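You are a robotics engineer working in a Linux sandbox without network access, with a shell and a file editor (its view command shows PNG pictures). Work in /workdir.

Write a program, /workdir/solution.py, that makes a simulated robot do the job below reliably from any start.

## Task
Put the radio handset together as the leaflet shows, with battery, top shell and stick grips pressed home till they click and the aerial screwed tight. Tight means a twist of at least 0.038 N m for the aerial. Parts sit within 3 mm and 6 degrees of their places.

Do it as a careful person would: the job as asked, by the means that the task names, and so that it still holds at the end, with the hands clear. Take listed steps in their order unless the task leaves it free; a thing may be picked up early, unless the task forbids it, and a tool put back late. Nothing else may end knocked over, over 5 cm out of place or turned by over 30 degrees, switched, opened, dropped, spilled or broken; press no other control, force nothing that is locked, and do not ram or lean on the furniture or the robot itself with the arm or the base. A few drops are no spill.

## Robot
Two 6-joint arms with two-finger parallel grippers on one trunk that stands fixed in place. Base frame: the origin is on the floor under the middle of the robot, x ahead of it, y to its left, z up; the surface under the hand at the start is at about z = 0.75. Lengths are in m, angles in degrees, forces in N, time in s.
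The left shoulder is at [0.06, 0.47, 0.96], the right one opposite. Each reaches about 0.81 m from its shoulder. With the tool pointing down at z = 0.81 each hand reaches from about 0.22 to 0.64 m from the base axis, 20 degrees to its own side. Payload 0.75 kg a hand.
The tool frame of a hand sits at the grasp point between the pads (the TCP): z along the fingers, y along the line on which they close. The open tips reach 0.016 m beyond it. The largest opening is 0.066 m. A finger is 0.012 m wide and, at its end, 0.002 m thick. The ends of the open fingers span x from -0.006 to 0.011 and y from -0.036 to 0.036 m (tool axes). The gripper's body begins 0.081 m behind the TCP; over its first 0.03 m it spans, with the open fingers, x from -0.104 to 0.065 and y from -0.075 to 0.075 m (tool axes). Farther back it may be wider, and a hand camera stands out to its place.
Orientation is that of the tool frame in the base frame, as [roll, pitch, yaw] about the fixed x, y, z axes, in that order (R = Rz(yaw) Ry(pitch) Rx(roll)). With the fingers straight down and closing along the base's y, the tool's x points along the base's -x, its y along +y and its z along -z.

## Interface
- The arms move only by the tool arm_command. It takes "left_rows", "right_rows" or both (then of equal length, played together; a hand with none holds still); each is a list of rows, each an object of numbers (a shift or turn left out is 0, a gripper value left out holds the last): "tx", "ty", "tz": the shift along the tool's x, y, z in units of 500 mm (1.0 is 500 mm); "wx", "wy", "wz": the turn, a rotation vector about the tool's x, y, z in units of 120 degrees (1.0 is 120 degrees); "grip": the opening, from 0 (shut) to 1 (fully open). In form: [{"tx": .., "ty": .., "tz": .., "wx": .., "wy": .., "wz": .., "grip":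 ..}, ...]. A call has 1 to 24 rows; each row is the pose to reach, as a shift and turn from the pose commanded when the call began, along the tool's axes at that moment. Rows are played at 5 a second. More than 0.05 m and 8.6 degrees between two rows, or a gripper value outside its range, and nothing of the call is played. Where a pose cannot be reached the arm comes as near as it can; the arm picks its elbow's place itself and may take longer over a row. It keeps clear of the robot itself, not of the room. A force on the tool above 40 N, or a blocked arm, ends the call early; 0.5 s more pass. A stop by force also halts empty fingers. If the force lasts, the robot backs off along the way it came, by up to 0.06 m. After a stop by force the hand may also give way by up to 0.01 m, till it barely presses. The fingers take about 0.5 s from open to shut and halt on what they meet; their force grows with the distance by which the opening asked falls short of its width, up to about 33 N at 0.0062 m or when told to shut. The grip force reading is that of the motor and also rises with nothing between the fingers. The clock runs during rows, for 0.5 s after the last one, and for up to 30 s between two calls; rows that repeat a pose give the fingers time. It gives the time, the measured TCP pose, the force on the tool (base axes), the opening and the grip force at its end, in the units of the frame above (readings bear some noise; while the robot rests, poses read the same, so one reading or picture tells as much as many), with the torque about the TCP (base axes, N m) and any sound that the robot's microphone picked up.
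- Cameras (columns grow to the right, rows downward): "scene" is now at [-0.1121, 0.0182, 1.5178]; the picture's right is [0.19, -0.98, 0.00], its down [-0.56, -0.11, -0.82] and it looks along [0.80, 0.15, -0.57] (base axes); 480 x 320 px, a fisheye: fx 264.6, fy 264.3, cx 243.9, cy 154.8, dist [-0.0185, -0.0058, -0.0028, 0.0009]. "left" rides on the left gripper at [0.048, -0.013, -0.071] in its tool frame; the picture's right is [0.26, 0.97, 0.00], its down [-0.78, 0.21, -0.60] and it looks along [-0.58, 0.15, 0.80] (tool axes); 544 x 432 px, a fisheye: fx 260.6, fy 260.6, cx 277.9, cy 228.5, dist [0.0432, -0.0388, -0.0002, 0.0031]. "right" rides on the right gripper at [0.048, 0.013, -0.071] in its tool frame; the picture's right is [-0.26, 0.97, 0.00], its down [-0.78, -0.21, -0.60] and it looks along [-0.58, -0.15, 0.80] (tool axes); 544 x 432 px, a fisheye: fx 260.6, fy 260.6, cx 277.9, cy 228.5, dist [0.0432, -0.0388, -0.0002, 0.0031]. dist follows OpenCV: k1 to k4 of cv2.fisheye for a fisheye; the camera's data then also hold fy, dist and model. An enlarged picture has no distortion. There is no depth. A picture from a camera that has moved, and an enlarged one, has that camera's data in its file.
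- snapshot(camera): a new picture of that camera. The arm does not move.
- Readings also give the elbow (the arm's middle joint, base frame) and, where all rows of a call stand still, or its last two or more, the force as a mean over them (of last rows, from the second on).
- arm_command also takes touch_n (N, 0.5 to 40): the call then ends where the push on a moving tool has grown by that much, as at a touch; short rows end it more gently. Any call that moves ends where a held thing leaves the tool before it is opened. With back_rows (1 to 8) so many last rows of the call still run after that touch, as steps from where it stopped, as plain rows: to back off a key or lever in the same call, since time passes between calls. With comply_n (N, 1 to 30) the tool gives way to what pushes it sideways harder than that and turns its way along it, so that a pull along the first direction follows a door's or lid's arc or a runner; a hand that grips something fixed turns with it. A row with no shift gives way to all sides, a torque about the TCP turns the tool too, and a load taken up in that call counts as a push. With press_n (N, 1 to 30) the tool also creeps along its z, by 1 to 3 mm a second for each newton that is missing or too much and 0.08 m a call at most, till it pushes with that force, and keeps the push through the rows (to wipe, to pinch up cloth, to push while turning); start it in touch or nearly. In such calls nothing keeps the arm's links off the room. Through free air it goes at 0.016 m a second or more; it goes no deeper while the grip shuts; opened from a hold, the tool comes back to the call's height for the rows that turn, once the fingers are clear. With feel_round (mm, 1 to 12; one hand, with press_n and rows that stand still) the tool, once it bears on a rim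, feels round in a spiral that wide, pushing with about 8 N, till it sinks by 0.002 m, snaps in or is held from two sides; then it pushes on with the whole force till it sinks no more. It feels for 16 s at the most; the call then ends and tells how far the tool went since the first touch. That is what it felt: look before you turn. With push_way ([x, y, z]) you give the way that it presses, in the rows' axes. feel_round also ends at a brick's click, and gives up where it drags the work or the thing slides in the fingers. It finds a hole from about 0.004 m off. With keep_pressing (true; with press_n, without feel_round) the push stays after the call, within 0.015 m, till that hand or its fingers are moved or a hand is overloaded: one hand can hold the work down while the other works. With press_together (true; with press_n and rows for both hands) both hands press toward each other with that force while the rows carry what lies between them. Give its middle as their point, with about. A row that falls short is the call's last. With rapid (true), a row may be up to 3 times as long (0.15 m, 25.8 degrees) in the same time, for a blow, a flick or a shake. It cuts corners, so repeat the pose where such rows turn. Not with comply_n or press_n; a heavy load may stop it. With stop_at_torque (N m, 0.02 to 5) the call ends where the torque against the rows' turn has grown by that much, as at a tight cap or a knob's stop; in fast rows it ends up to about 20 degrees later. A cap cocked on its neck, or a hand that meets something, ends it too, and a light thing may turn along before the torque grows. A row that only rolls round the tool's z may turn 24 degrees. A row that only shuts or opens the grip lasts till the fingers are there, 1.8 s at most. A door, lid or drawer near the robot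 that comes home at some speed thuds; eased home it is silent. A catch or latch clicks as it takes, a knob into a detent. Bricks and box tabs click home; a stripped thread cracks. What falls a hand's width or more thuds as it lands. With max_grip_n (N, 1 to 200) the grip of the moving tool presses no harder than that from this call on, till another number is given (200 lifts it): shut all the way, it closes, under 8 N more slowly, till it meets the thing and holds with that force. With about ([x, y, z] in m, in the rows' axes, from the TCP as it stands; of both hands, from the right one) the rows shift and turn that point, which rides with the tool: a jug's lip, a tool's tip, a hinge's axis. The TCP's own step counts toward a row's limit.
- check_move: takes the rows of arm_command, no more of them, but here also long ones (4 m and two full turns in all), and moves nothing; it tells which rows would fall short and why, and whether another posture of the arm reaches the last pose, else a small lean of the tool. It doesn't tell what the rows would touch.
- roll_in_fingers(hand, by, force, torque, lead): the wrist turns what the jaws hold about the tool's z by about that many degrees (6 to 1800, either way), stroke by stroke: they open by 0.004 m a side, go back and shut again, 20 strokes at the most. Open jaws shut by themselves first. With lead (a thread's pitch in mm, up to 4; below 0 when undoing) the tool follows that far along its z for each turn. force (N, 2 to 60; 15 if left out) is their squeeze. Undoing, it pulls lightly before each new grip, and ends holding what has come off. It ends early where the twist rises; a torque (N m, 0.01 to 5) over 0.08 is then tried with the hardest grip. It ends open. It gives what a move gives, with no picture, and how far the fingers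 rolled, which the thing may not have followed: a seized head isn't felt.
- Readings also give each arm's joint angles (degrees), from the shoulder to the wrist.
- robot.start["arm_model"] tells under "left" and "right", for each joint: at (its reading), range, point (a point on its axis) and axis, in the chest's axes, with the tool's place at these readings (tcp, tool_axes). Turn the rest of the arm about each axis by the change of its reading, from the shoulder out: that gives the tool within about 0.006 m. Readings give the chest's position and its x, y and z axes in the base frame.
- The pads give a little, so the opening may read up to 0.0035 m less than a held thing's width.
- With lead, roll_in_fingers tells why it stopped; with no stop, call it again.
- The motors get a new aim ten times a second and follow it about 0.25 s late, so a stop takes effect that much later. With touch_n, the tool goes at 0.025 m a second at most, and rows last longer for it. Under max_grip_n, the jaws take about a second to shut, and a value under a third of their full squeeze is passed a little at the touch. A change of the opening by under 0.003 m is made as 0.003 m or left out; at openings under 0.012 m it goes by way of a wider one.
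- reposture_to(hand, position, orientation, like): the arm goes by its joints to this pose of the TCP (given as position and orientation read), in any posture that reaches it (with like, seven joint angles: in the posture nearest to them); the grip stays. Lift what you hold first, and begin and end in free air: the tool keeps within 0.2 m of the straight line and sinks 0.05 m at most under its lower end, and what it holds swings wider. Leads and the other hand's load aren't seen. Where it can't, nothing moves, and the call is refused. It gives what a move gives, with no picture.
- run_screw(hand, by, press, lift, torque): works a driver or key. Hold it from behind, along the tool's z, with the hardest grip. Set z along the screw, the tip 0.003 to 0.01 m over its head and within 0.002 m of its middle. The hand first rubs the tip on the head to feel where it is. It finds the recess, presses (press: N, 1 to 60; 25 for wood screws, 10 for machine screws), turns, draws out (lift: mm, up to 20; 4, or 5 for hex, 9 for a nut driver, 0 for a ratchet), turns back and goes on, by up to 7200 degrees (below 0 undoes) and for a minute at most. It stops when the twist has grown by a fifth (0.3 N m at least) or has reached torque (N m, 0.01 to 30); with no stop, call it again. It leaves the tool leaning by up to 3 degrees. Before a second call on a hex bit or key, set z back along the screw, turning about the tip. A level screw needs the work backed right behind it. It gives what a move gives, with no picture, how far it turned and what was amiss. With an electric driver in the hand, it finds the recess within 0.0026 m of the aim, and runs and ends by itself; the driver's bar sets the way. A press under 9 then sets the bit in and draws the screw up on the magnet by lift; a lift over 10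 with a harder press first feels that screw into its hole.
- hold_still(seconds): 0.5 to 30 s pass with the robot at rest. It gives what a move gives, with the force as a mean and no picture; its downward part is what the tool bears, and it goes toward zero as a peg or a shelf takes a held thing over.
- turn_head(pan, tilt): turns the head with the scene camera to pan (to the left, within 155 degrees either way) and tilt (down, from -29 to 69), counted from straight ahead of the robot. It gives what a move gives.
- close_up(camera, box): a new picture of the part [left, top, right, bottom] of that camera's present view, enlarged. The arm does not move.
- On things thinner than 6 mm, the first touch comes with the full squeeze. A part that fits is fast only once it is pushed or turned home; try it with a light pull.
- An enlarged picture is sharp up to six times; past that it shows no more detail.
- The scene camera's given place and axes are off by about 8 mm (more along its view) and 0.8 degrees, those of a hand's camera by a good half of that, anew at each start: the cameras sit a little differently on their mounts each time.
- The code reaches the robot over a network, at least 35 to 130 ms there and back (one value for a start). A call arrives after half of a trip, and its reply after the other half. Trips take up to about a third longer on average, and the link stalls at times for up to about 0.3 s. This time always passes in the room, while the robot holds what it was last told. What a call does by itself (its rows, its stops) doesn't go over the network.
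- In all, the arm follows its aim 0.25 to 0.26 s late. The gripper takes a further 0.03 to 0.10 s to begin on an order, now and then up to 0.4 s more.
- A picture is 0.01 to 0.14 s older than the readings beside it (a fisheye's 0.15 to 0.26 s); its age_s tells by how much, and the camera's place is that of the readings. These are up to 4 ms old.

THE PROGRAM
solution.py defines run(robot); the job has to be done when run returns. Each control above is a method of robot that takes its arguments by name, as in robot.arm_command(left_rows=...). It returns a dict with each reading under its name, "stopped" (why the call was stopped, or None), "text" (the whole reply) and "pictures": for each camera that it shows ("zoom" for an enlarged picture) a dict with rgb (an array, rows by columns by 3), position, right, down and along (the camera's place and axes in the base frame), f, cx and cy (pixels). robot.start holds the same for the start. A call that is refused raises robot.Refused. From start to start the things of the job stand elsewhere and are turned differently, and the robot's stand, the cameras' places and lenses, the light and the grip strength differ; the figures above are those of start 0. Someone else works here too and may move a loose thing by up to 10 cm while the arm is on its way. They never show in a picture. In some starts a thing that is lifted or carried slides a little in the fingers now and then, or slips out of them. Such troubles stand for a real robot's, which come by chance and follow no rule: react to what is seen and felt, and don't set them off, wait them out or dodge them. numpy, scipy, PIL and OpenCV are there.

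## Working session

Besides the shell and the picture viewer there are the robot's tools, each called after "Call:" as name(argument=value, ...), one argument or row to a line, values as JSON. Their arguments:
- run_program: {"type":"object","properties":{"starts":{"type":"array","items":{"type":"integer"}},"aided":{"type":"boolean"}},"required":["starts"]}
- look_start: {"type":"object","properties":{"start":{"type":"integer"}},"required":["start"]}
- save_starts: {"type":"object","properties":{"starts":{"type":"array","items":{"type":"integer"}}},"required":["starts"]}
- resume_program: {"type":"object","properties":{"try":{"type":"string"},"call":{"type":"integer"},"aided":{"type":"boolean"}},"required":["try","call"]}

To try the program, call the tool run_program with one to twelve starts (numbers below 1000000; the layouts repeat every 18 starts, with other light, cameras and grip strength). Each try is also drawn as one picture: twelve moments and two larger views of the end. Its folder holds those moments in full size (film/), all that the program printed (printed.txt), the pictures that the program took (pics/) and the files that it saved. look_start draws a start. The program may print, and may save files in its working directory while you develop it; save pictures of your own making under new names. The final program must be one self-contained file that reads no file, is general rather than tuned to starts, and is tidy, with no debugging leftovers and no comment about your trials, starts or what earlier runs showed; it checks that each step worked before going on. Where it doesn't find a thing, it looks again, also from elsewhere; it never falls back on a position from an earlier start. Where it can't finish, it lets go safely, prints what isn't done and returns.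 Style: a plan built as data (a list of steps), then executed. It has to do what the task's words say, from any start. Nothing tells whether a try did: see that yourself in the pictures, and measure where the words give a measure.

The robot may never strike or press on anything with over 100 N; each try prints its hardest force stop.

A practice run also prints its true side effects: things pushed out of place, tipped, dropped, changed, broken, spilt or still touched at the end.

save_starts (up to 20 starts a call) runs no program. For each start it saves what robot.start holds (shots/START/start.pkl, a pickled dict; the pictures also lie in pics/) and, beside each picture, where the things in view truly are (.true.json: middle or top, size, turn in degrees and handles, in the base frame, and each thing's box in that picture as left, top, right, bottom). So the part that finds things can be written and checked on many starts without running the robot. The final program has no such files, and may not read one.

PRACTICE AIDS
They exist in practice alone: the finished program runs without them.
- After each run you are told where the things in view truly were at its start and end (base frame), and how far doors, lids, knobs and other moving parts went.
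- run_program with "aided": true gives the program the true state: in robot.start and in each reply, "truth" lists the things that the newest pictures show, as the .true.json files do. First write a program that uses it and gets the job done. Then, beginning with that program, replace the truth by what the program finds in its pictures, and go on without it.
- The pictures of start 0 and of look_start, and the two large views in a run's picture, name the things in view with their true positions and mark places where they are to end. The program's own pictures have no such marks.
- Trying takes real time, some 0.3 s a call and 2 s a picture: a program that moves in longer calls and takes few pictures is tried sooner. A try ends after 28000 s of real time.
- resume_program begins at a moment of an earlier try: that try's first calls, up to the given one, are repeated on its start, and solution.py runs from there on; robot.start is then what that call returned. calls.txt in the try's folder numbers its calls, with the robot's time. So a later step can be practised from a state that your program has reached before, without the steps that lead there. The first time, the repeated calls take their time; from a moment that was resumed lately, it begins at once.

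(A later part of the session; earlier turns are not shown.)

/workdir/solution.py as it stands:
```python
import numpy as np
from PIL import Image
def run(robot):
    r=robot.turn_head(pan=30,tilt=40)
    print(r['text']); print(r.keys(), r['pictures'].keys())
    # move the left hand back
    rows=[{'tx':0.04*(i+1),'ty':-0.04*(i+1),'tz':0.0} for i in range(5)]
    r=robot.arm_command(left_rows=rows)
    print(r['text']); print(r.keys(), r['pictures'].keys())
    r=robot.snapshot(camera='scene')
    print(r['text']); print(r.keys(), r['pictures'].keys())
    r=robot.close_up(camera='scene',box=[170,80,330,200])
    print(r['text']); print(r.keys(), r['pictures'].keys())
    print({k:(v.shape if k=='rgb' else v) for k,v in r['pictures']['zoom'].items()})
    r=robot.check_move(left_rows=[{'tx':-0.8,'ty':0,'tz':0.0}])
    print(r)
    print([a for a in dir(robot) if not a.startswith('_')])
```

View /workdir/runs/003_start0/film.png

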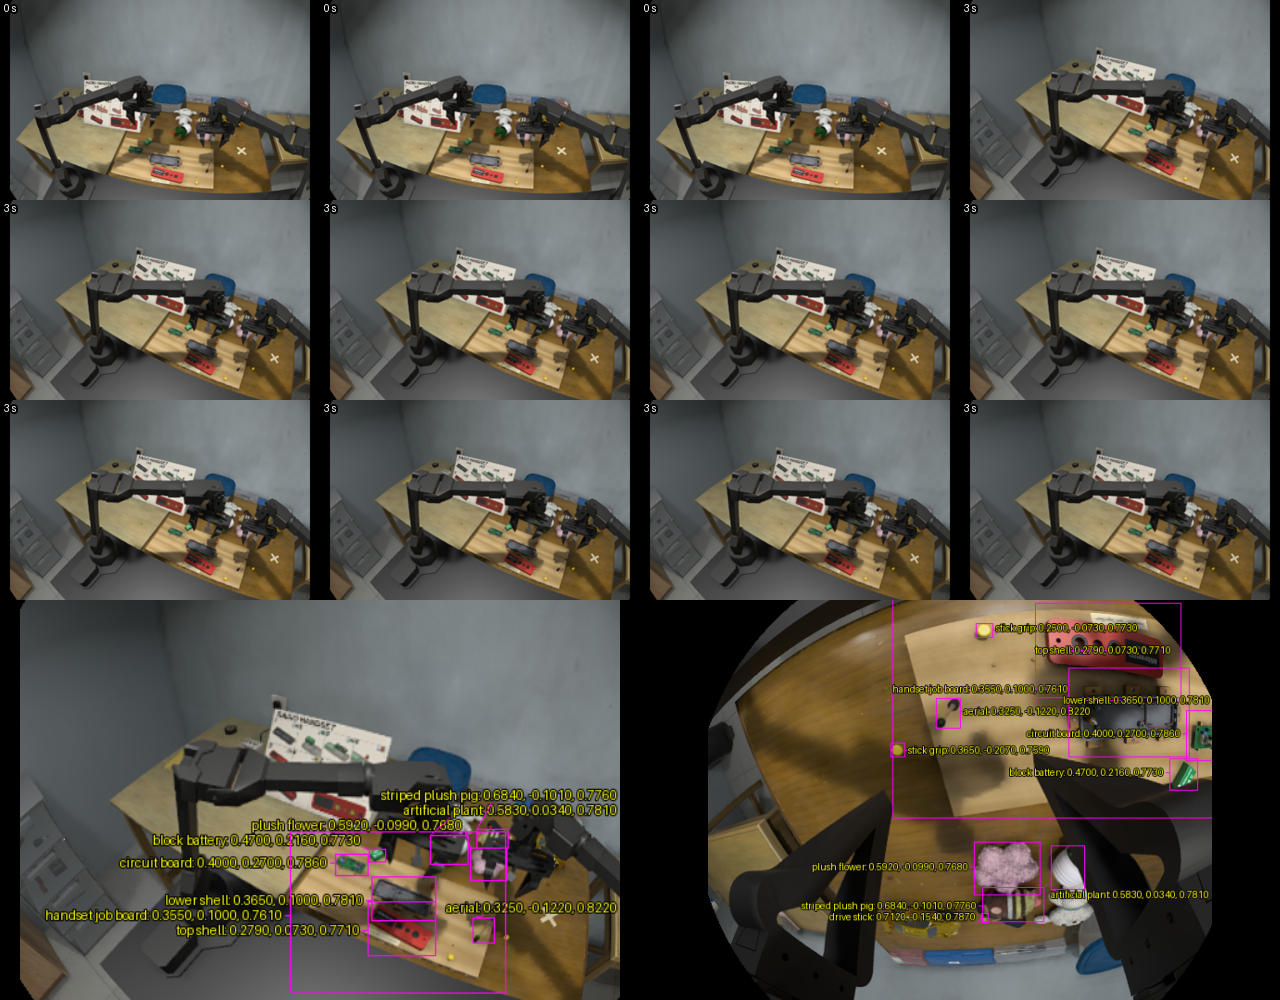

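```bash
cd /workdir; mkdir -p dev; cat > dev/lib0.py <<'E'
import numpy as np, cv2, pickle, math
from scipy.spatial.transform import Rotation as Rot
from PIL import Image
np.set_printoptions(precision=4,suppress=True,linewidth=160)
def pose(p,R):
    T=np.eye(4); T[:3,:3]=R; T[:3,3]=p; return T
def rpy(a): return Rot.from_euler('xyz',a,degrees=True).as_matrix()
def Rz(a): return rpy([0,0,a])
def Ry(a): return rpy([0,a,0])
def Rx(a): return rpy([a,0,0])
DOWN=rpy([180,0,180])
class Arm:
    def __init__(s,robot,side):
        s.robot=robot; s.side=side; s.r=robot.start
        s.cmd=s.read()
        s.grip=1.0
    def read(s): return pose(s.r[s.side+'_position'],rpy(s.r[s.side+'_orientation']))
    def rows(s,T,step=0.04,turn=7.5):
        D=np.linalg.inv(s.cmd)@T
        rv=Rot.from_matrix(D[:3,:3]).as_rotvec(degrees=True); t=D[:3,3]
        n=int(max(1,math.ceil(np.linalg.norm(t)/step),math.ceil(np.linalg.norm(rv)/turn)))
        return n,t,rv
    def go(s,T,grip=None,step=0.04,turn=7.5,hold=0,**kw):
        if grip is not None: s.grip=grip
        while True:
            n,t,rv=s.rows(T,step,turn)
            m=min(n,24-hold)
            rows=[]
            for i in list(range(1,m+1))+[m]*hold:
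                a=t*i/n/0.5; b=rv*i/n/120
                rows.append(dict(tx=a[0],ty=a[1],tz=a[2],wx=b[0],wy=b[1],wz=b[2],grip=s.grip))
            rows=[{k:float(v) for k,v in r.items()} for r in rows]
            s.r=s.robot.arm_command(**{s.side+'_rows':rows},**kw)
            s.cmd=s.cmd@pose(t*m/n,Rot.from_rotvec(rv*m/n,degrees=True).as_matrix())
            if s.r['stopped'] or m==n: return s.r
    def show(s,tag=''):
        r=s.r; k=s.side
        print(tag,k,'t',r['time'],'cmd',s.cmd[:3,3],Rot.from_matrix(s.cmd[:3,:3]).as_euler('xyz',degrees=True).round(1),'pos',r[k+'_position'],r[k+'_orientation'],'F',r[k+'_wrist_force'],'T',r[k+'_ft_torque'],'w',r[k+'_width'],r[k+'_grip_force'],'stop',r['stopped'])
def proj(cam,P):
    P=np.atleast_2d(P)-cam['position']
    X=P@np.array([cam['right'],cam['down'],cam['along']]).T
    if cam.get('model')=='fisheye':
        r=np.hypot(X[:,0],X[:,1]); th=np.arctan2(r,X[:,2]); k=cam['dist']
        td=th*(1+k[0]*th**2+k[1]*th**4+k[2]*th**6+k[3]*th**8)
        sc=td/np.maximum(r,1e-9)
        return np.c_[cam['f']*X[:,0]*sc+cam['cx'],cam['fy']*X[:,1]*sc+cam['cy']]
    return np.c_[cam['f']*X[:,0]/X[:,2]+cam['cx'],cam['f']*X[:,1]/X[:,2]+cam['cy']]
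def zoom_at(robot,camname,cam,P,half):
    u,v=proj(cam,P)[0]
    H,W=cam['rgb'].shape[:2]
    b=[int(max(0,u-half)),int(max(0,v-half)),int(min(W,u+half)),int(min(H,v+half))]
    r=robot.close_up(camera=camname,box=b)
    print('zoom',b,r['text'])
    return r['pictures']['zoom']
E
cat > dev/e1.py <<'E'
def run(robot):
    L=Arm(robot,'left'); R=Arm(robot,'right')
    # leaflet with the left hand camera
    L.go(pose([0.40,0.45,0.98],Ry(-30)@DOWN)); L.show()
    cam=robot.snapshot(camera='left')['pictures']['left']
    zoom_at(robot,'left',cam,[0.62,0.5,0.89],190)
    for y in (0.64,0.5,0.36):
        for x,z in ((0.65,0.95),(0.60,0.83)):
            zoom_at(robot,'left',cam,[x,y,z],75)
E
cat dev/lib0.py dev/e1.py > solution.py
```

```text
(no output)
```

Call:
run_program(
  starts=[0],
)

```text
start 0: the program ran to its end; ended at 3 s after 9 calls; force stops 0; side effects: none; picture: runs/004_start0/film.png
truly, at the start (base frame, m): circuit board middle [0.4, 0.27, 0.786], turned -90.0 degrees; lamp button middle [0.435, 0.037, 0.773], turned -41.0 degrees; block battery middle [0.47, 0.216, 0.773], turned 151.0 degrees; top shell middle [0.279, 0.073, 0.771], turned -97.0 degrees; stick grip middle [0.365, -0.207, 0.759], turned -38.0 degrees; stick grip middle [0.25, -0.073, 0.773], turned 30.0 degrees; aerial middle [0.325, -0.122, 0.822], turned -90.0 degrees; lower shell middle [0.365, 0.1, 0.781], turned -90.0 degrees; handset job board middle [0.355, 0.1, 0.761], turned -90.0 degrees; plush flower middle [0.592, -0.099, 0.768]; artificial plant middle [0.583, 0.034, 0.781], turned -129.0 degrees; striped plush pig middle [0.684, -0.101, 0.776]; drive stick middle [0.712, -0.154, 0.787], turned to -0.0 degrees (shut 0.0, open 25.0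); radio handset leaflet middle [0.638, 0.502, 0.883], turned -89.0 degrees
truly, at the end (base frame, m): circuit board middle [0.4, 0.27, 0.786], turned -90.0 degrees; block battery middle [0.47, 0.216, 0.773], turned 151.0 degrees; top shell middle [0.279, 0.073, 0.771], turned -97.0 degrees; stick grip middle [0.365, -0.207, 0.759], turned -38.0 degrees; stick grip middle [0.25, -0.073, 0.773], turned 30.0 degrees; aerial middle [0.325, -0.122, 0.822], turned -90.0 degrees; radio handset leaflet middle [0.638, 0.502, 0.883], turned -89.0 degrees; lower shell middle [0.365, 0.1, 0.781], turned -90.0 degrees; handset job board middle [0.355, 0.1, 0.761], turned -90.0 degrees; plush flower middle [0.592, -0.099, 0.768]; artificial plant middle [0.583, 0.034, 0.781], turned -129.0 degrees; striped plush pig middle [0.684, -0.101, 0.776]; drive stick middle [0.712, -0.154, 0.787], turned to -0.0 degrees (shut 0.0, open 25.0); test button middle [0.6, 0.77, 0.77], slid to -0.0 (shut 0.0, open 0.003)
truly, parts that move: drive stick turns from 0 (shut) to 25 (open) degrees: -0 at the start, -0 to -0 on the way, -0 at the end; test button slides from 0 (shut) to 3 (open) mm: -0 at the start, -0 to -0 on the way, -0 at the end
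 left t 2.1 cmd [0.4  0.45 0.98] [180.  30. 180.] pos [0.4007, 0.4456, 0.9792] [-179.3, 29.6, -179.7] F [8.9, -2.3, 0.4] T [0.03, 0.13, 0.1] w 0.066 0.1 stop None
zoom [100, 47, 480, 427] 0.85 times; it has an f, cx and cy of its own
zoom [297, 227, 447, 377] 2.65 times; it has an f, cx and cy of its own
zoom [315, 139, 465, 289] 2.75 times; it has an f, cx and cy of its own
zoom [203, 213, 353, 363] 3.24 times; it has an f, cx and cy of its own
zoom [224, 114, 374, 264] 3.30 times; it has an f, cx and cy of its own
zoom [96, 190, 246, 340] 2.71 times; it has an f, cx and cy of its own
zoom [118, 90, 268, 240] 2.81 times; it has an f, cx and cy of its own
```

```bash
cd /workdir; ls runs/004_start0/pics; cat > dev/mont.py <<'E'
import sys
from PIL import Image, ImageDraw
def mont(files,out,cols=3,rot=0,scale=1.0,label=True):
    ims=[Image.open(f).convert('RGB').rotate(rot,expand=True) for f in files]
    if scale!=1: ims=[i.resize((int(i.width*scale),int(i.height*scale)),Image.LANCZOS) for i in ims]
    w=max(i.width for i in ims); h=max(i.height for i in ims)
    rows=(len(ims)+cols-1)//cols
    M=Image.new('RGB',(w*cols,h*rows))
    for k,i in enumerate(ims):
        M.paste(i,((k%cols)*w,(k//cols)*h))
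        if label: ImageDraw.Draw(M).text(((k%cols)*w+3,(k//cols)*h+3),files[k].split('/')[-1],fill=(255,255,0))
    M.save(out)
if __name__=='__main__':
    a=sys.argv
    mont(a[5:],a[1],int(a[2]),int(a[3]),float(a[4]))
E
cd runs/004_start0/pics; python3 /workdir/dev/mont.py /workdir/m.png 3 180 1 004_zoom.png 006_zoom.png 008_zoom.png 005_zoom.png 007_zoom.png 009_zoom.png;  python3 /workdir/dev/mont.py /workdir/m2.png 2 180 1 002_left.png 003_zoom.png
```

```text
000_left.json
000_left.png
000_right.json
000_right.png
000_scene.json
000_scene.png
002_left.json
002_left.png
003_zoom.json
003_zoom.png
004_zoom.json
004_zoom.png
005_zoom.json
005_zoom.png
006_zoom.json
006_zoom.png
007_zoom.json
007_zoom.png
008_zoom.json
008_zoom.png
009_zoom.json
009_zoom.png
```

View /workdir/m.png

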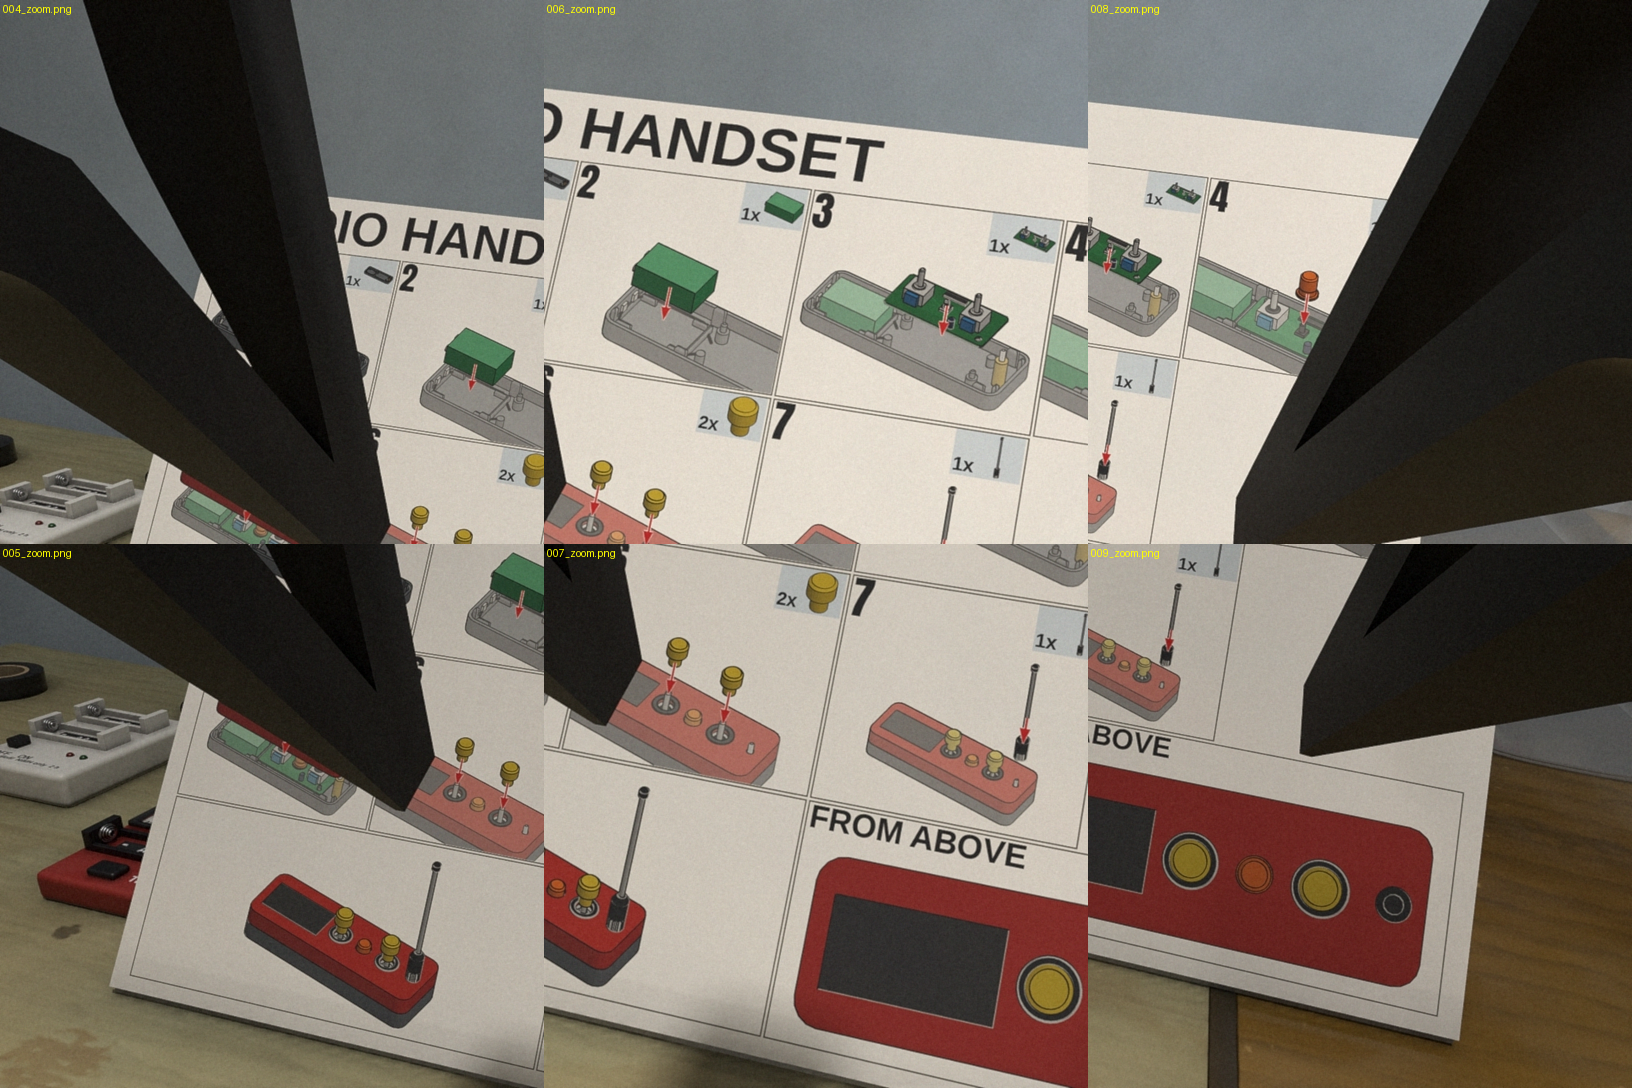

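View /workdir/m2.png

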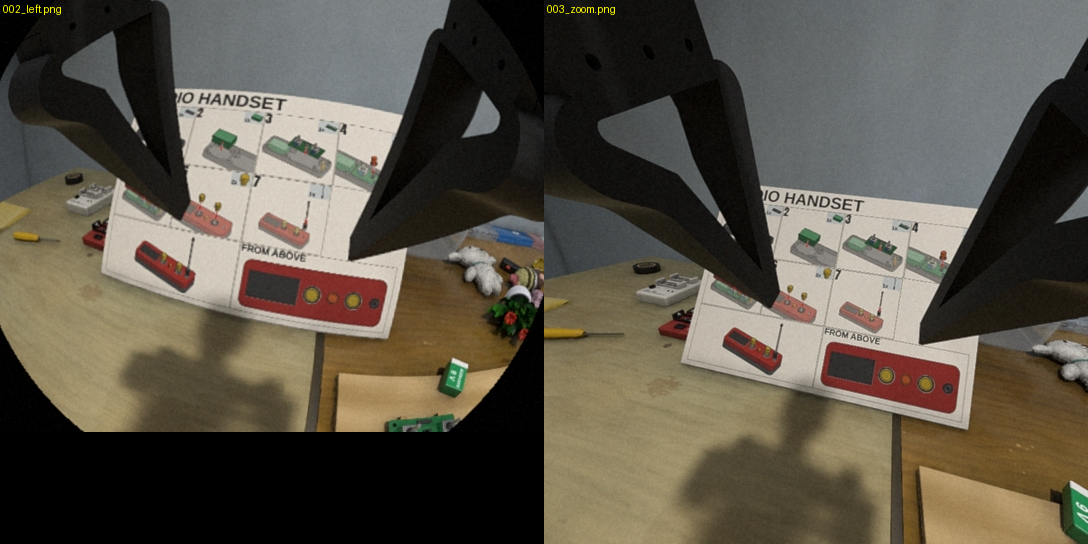

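```bash
cd /workdir; cat > dev/e1.py <<'E'
def run(robot):
    L=Arm(robot,'left'); R=Arm(robot,'right')
    L.go(pose([0.46,0.47,1.05],Ry(-40)@DOWN)); L.show()
    cam=robot.snapshot(camera='left')['pictures']['left']
    zoom_at(robot,'left',cam,[0.62,0.5,0.89],150)
    for x,z in ((0.665,0.94),(0.625,0.87)):
      for y in (0.655,0.555,0.455,0.355):
            zoom_at(robot,'left',cam,[x,y,z],45)
E
cat dev/lib0.py dev/e1.py > solution.py
```

```text
(no output)
```

Call:
run_program(
  starts=[0],
)

```text
start 0: the program ran to its end; ended at 3 s after 11 calls; force stops 0; side effects: none; picture: runs/005_start0/film.png
truly, at the start (base frame, m): circuit board middle [0.4, 0.27, 0.786], turned -90.0 degrees; lamp button middle [0.435, 0.037, 0.773], turned -41.0 degrees; block battery middle [0.47, 0.216, 0.773], turned 151.0 degrees; top shell middle [0.279, 0.073, 0.771], turned -97.0 degrees; stick grip middle [0.365, -0.207, 0.759], turned -38.0 degrees; stick grip middle [0.25, -0.073, 0.773], turned 30.0 degrees; aerial middle [0.325, -0.122, 0.822], turned -90.0 degrees; lower shell middle [0.365, 0.1, 0.781], turned -90.0 degrees; handset job board middle [0.355, 0.1, 0.761], turned -90.0 degrees; plush flower middle [0.592, -0.099, 0.768]; artificial plant middle [0.583, 0.034, 0.781], turned -129.0 degrees; striped plush pig middle [0.684, -0.101, 0.776]; drive stick middle [0.712, -0.154, 0.787], turned to -0.0 degrees (shut 0.0, open 25.0); radio handset leaflet middle [0.638, 0.502, 0.883], turned -89.0 degrees
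truly, at the end (base frame, m): circuit board middle [0.4, 0.27, 0.786], turned -90.0 degrees; block battery middle [0.47, 0.216, 0.773], turned 151.0 degrees; top shell middle [0.279, 0.073, 0.771], turned -97.0 degrees; stick grip middle [0.365, -0.207, 0.759], turned -38.0 degrees; stick grip middle [0.25, -0.073, 0.773], turned 30.0 degrees; aerial middle [0.325, -0.122, 0.822], turned -90.0 degrees; radio handset leaflet middle [0.638, 0.502, 0.883], turned -89.0 degrees; lower shell middle [0.365, 0.1, 0.781], turned -90.0 degrees; handset job board middle [0.355, 0.1, 0.761], turned -90.0 degrees; plush flower middle [0.592, -0.099, 0.768]; artificial plant middle [0.583, 0.034, 0.781], turned -129.0 degrees; striped plush pig middle [0.684, -0.101, 0.776]; drive stick middle [0.712, -0.154, 0.787], turned to -0.0 degrees (shut 0.0, open 25.0); test button middle [0.6, 0.77, 0.77], slid to -0.0 (shut 0.0, open 0.003)
truly, parts that move: drive stick turns from 0 (shut) to 25 (open) degrees: -0 at the start, -0 to -0 on the way, -0 at the end; test button slides from 0 (shut) to 3 (open) mm: -0 at the start, -0 to -0 on the way, -0 at the end
 left t 2.2 cmd [0.46 0.47 1.05] [180.  40. 180.] pos [0.461, 0.468, 1.0455] [-179.1, 39.3, -179.4] F [9.8, -0.6, 1.4] T [-0.01, 0.1, 0.07] w 0.066 0.1 stop None
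zoom [151, 0, 451, 282] 1.08 times; it has an f, cx and cy of its own
zoom [348, 170, 438, 260] 4.81 times; it has an f, cx and cy of its own
zoom [282, 151, 372, 241] 5.63 times; it has an f, cx and cy of its own
zoom [203, 132, 293, 222] 5.61 times; it has an f, cx and cy of its own
zoom [124, 114, 214, 204] 4.50 times; it has an f, cx and cy of its own
zoom [365, 114, 455, 204] 4.04 times; it has an f, cx and cy of its own
zoom [299, 89, 389, 179] 4.79 times; it has an f, cx and cy of its own
zoom [220, 66, 310, 156] 4.77 times; it has an f, cx and cy of its own
zoom [139, 49, 229, 139] 3.72 times; it has an f, cx and cy of its own
```

```bash
cd /workdir/runs/005_start0/pics; python3 /workdir/dev/mont.py /workdir/m.png 3 180 1 003_zoom.png 004_zoom.png 005_zoom.png 006_zoom.png 007_zoom.png 008_zoom.png
```

```text
(no output)
```

View /workdir/m.png

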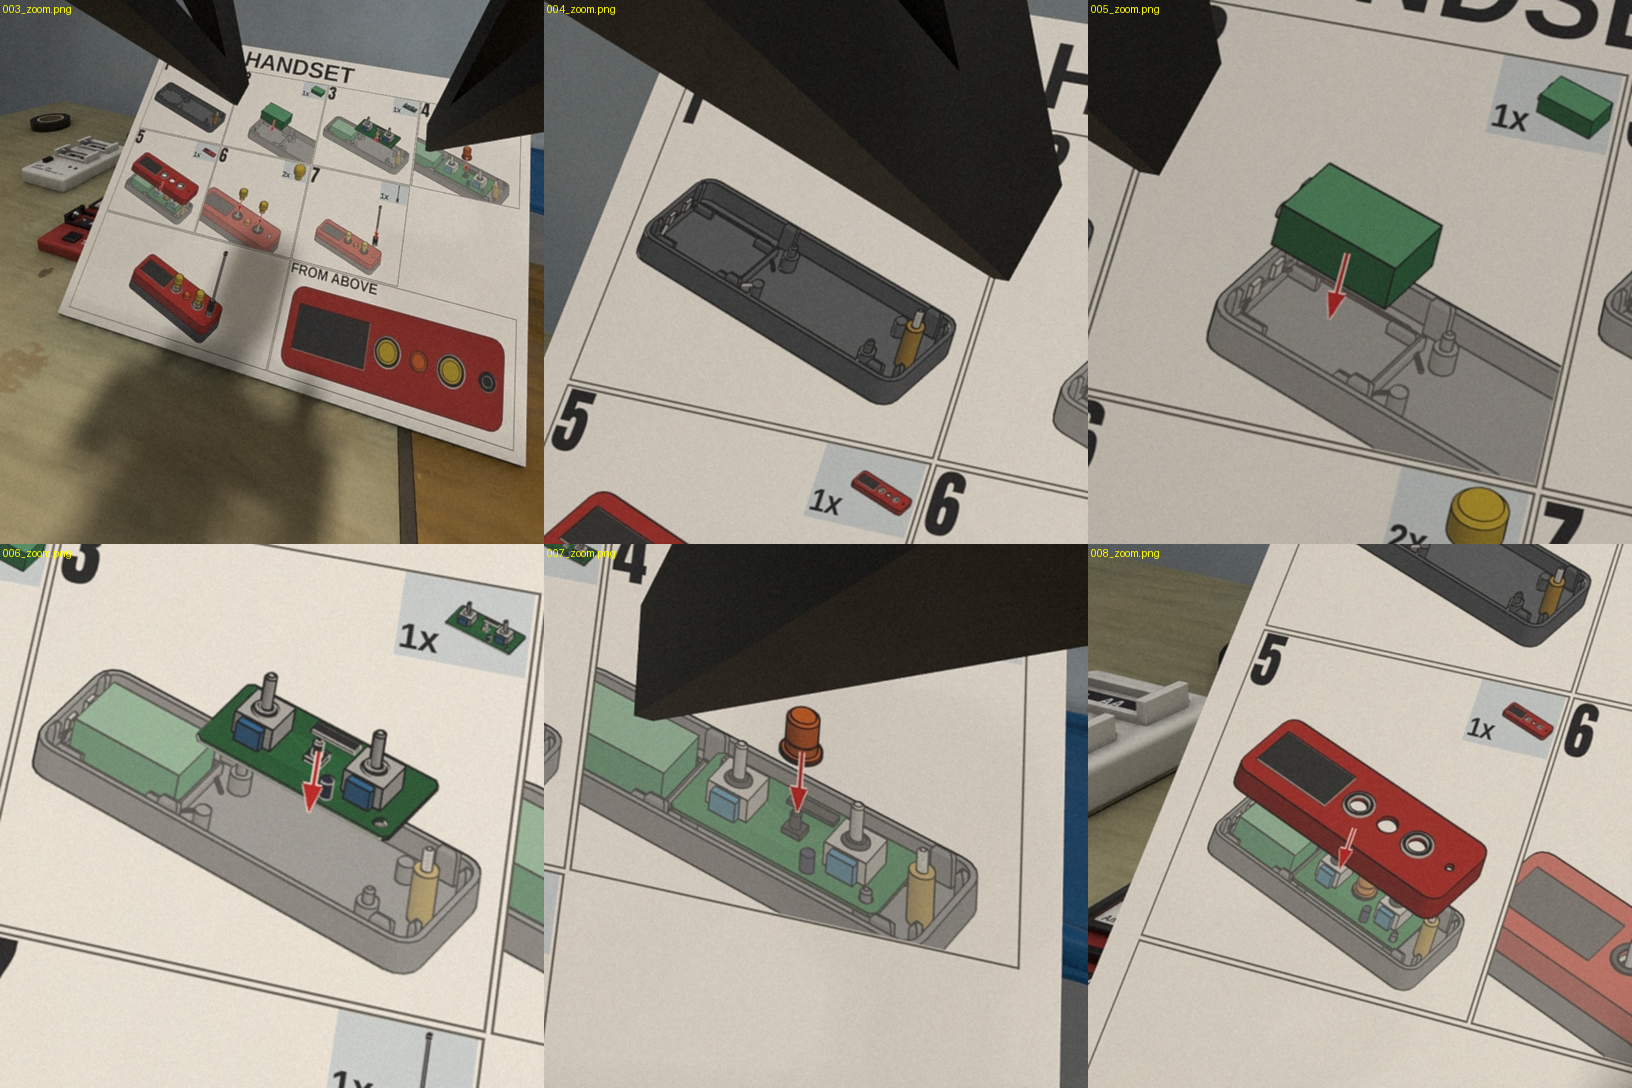

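```bash
cd /workdir; cat > dev/e1.py <<'E'
CAMP={'left':np.array([0.048,-0.013,-0.071]),'right':np.array([0.048,0.013,-0.071])}
def view(robot,A,P,R,cpos,half):
    # put the camera at cpos with the tool turned R
    A.go(pose(np.array(cpos)-R@CAMP[A.side],R),hold=2); A.show()
    cam=robot.snapshot(camera=A.side)['pictures'][A.side]
    for p,h in zip(P,half): zoom_at(robot,A.side,cam,p,h)
def run(robot):
    L=Arm(robot,'left'); R=Arm(robot,'right')
    R.go(pose([0.30,-0.25,1.0],DOWN))
    S=np.array([0.365,0.1,0.775]); B=np.array([0.4,0.27,0.78]); BT=np.array([0.47,0.216,0.773]); T=np.array([0.279,0.073,0.771])
    y=np.array([0,1,0])
    view(robot,L,[S,S+0.05*y,S-0.05*y,T+0.04*y,T-0.04*y,[0.435,0.037,0.773]],Ry(15)@DOWN,[0.34,0.1,0.97],[130,55,55,55,55,45])
    view(robot,L,[B,BT],Ry(15)@DOWN,[0.39,0.26,0.94],[75,55])
    view(robot,L,[B,BT],Ry(-20)@DOWN,[0.30,0.26,0.89],[75,55])
    view(robot,L,[S,S+0.05*y,S-0.05*y,[0.435,0.037,0.773]],Ry(-20)@DOWN,[0.27,0.1,0.89],[140,65,65,45])
E
cat dev/lib0.py dev/e1.py > solution.py
```

```text
(no output)
```

Call:
run_program(
  starts=[0],
)

```text
start 0: the program ran to its end; ended at 11 s after 23 calls; force stops 0; side effects: none; picture: runs/006_start0/film.png
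truly, at the start (base frame, m): circuit board middle [0.4, 0.27, 0.786], turned -90.0 degrees; lamp button middle [0.435, 0.037, 0.773], turned -41.0 degrees; block battery middle [0.47, 0.216, 0.773], turned 151.0 degrees; top shell middle [0.279, 0.073, 0.771], turned -97.0 degrees; stick grip middle [0.365, -0.207, 0.759], turned -38.0 degrees; stick grip middle [0.25, -0.073, 0.773], turned 30.0 degrees; aerial middle [0.325, -0.122, 0.822], turned -90.0 degrees; lower shell middle [0.365, 0.1, 0.781], turned -90.0 degrees; handset job board middle [0.355, 0.1, 0.761], turned -90.0 degrees; plush flower middle [0.592, -0.099, 0.768]; artificial plant middle [0.583, 0.034, 0.781], turned -129.0 degrees; striped plush pig middle [0.684, -0.101, 0.776]; drive stick middle [0.712, -0.154, 0.787], turned to -0.0 degrees (shut 0.0, open 25.0); radio handset leaflet middle [0.638, 0.502, 0.883], turned -89.0 degrees
truly, at the end (base frame, m): circuit board middle [0.4, 0.27, 0.786], turned -90.0 degrees; lamp button middle [0.435, 0.037, 0.773], turned -41.0 degrees; block battery middle [0.47, 0.216, 0.773], turned 151.0 degrees; top shell middle [0.279, 0.073, 0.771], turned -97.0 degrees; stick grip middle [0.365, -0.207, 0.759], turned -38.0 degrees; stick grip middle [0.25, -0.073, 0.773], turned 30.0 degrees; aerial middle [0.325, -0.122, 0.822], turned -90.0 degrees; lower shell middle [0.365, 0.1, 0.781], turned -90.0 degrees; handset job board middle [0.355, 0.1, 0.761], turned -90.0 degrees; artificial plant middle [0.583, 0.034, 0.781], turned -129.0 degrees; plush flower middle [0.592, -0.099, 0.768]; striped plush pig middle [0.684, -0.101, 0.776]; plush puppy middle [0.74, 0.031, 0.768]
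truly, parts that move: drive stick turns from 0 (shut) to 25 (open) degrees: -0 at the start, -0 to -0 on the way, -0 at the end
 left t 3.6 cmd [0.368 0.113 0.889] [180. -15. 180.] pos [0.3678, 0.1157, 0.891] [179.6, -14.8, -180.0] F [-8.2, 10.2, -0.7] T [-0.07, -0.12, -0.14] w 0.066 0.0 stop None
zoom [115, 28, 375, 288] 1.45 times; it has an f, cx and cy of its own
zoom [254, 118, 364, 228] 4.51 times; it has an f, cx and cy of its own
zoom [126, 90, 236, 200] 3.68 times; it has an f, cx and cy of its own
zoom [235, 0, 345, 108] 2.88 times; it has an f, cx and cy of its own
zoom [132, 0, 242, 90] 2.51 times; it has an f, cx and cy of its own
zoom [112, 180, 202, 270] 4.75 times; it has an f, cx and cy of its own
 left t 6.1 cmd [0.418 0.273 0.859] [180. -15. 180.] pos [0.4164, 0.2731, 0.8541] [179.7, -15.8, -179.8] F [11.0, -4.7, -2.9] T [-0.02, 0.1, 0.15] w 0.066 0.1 stop None
zoom [193, 77, 343, 227] 3.12 times; it has an f, cx and cy of its own
zoom [113, 180, 223, 290] 3.97 times; it has an f, cx and cy of its own
 left t 8.3 cmd [0.3694 0.273  0.8397] [180.  20. 180.] pos [0.3712, 0.2727, 0.839] [179.9, 19.7, 180.0] F [6.9, -4.6, -3.9] T [0.05, 0.05, -0.01] w 0.066 0.0 stop None
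zoom [192, 87, 342, 237] 3.19 times; it has an f, cx and cy of its own
zoom [127, 152, 237, 262] 4.11 times; it has an f, cx and cy of its own
 left t 10.5 cmd [0.3394 0.113  0.8397] [180.  20. 180.] pos [0.3405, 0.115, 0.8446] [179.7, 20.3, 179.8] F [-4.7, 9.4, 1.6] T [-0.03, -0.1, -0.18] w 0.066 0.0 stop None
zoom [110, 0, 390, 279] 1.18 times; it has an f, cx and cy of its own
zoom [267, 95, 397, 225] 3.55 times; it has an f, cx and cy of its own
zoom [102, 58, 232, 188] 2.66 times; it has an f, cx and cy of its own
zoom [114, 147, 204, 237] 4.59 times; it has an f, cx and cy of its own
```

```bash
cd /workdir/runs/006_start0/pics; ls | grep png | tr '\n' ' '; python3 /workdir/dev/mont.py /workdir/m.png 3 180 1 004_zoom.png 005_zoom.png 006_zoom.png 007_zoom.png 008_zoom.png 009_zoom.png; python3 /workdir/dev/mont.py /workdir/m2.png 3 180 1 012_zoom.png 013_zoom.png 016_zoom.png 017_zoom.png 021_zoom.png 022_zoom.png
```

```text
000_left.png 000_right.png 000_scene.png 003_left.png 004_zoom.png 005_zoom.png 006_zoom.png 007_zoom.png 008_zoom.png 009_zoom.png 012_left.png 013_zoom.png 014_zoom.png 016_left.png 017_zoom.png 018_zoom.png 020_left.png 021_zoom.png 022_zoom.png 023_zoom.png 024_zoom.png Traceback (most recent call last):
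  File "/workdir/dev/mont.py", line 15, in <module>
    mont(a[5:],a[1],int(a[2]),int(a[3]),float(a[4]))
    ~~~~^^^^^^^^^^^^^^^^^^^^^^^^^^^^^^^^^^^^^^^^^^^^
  File "/workdir/dev/mont.py", line 4, in mont
    ims=[Image.open(f).convert('RGB').rotate(rot,expand=True) for f in files]
         ~~~~~~~~~~^^^
    fp = builtins.open(filename, "rb")
FileNotFoundError: [Errno 2] No such file or directory: '012_zoom.png'
```

View /workdir/m.png

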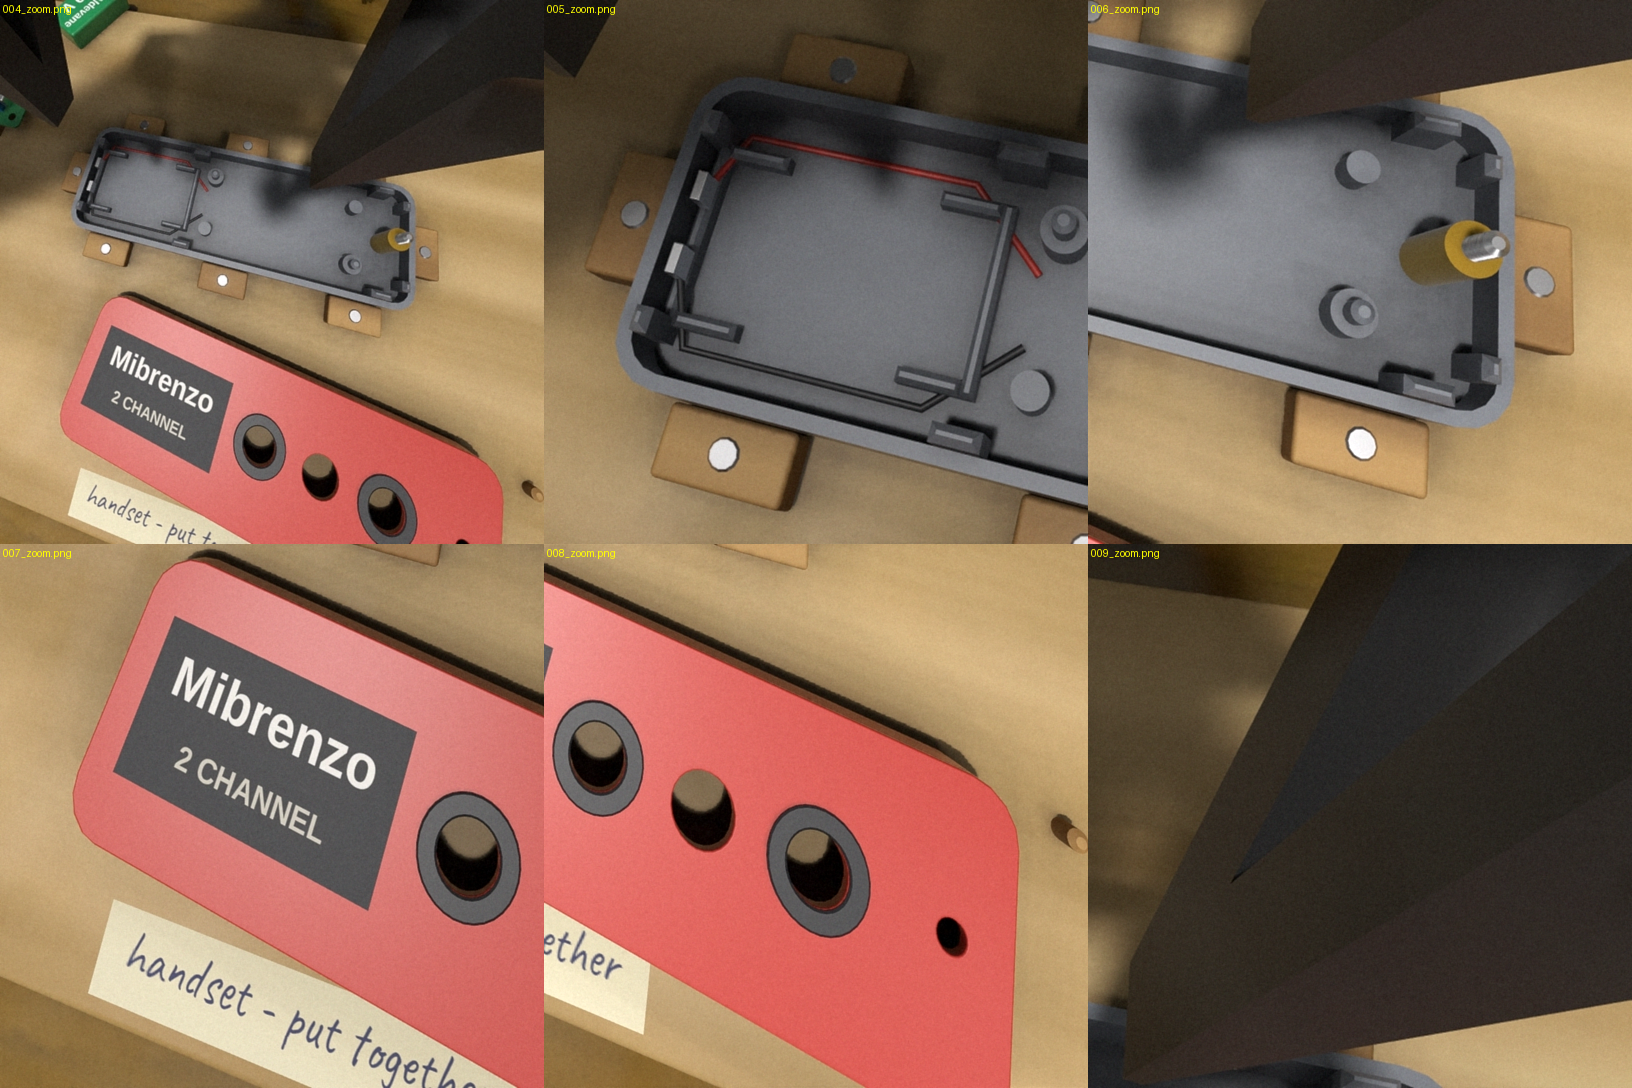

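View /workdir/m2.png

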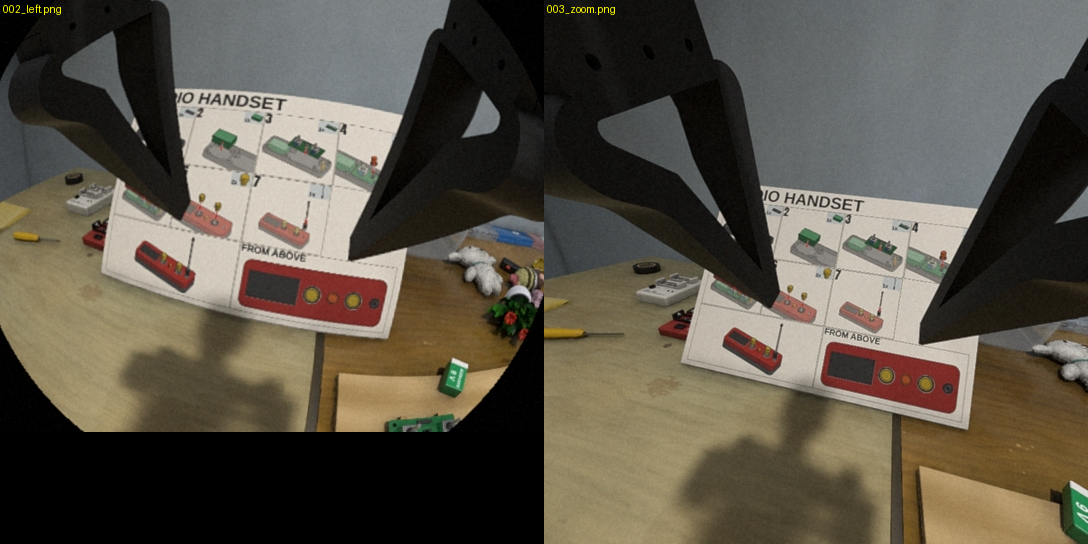

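```bash
cd /workdir/runs/006_start0/pics; python3 /workdir/dev/mont.py /workdir/m2.png 3 180 1 013_zoom.png 014_zoom.png 017_zoom.png 018_zoom.png 022_zoom.png 023_zoom.png;  python3 /workdir/dev/mont.py /workdir/m.png 3 180 1 024_zoom.png 021_zoom.png 020_left.png
```

```text
(no output)
```

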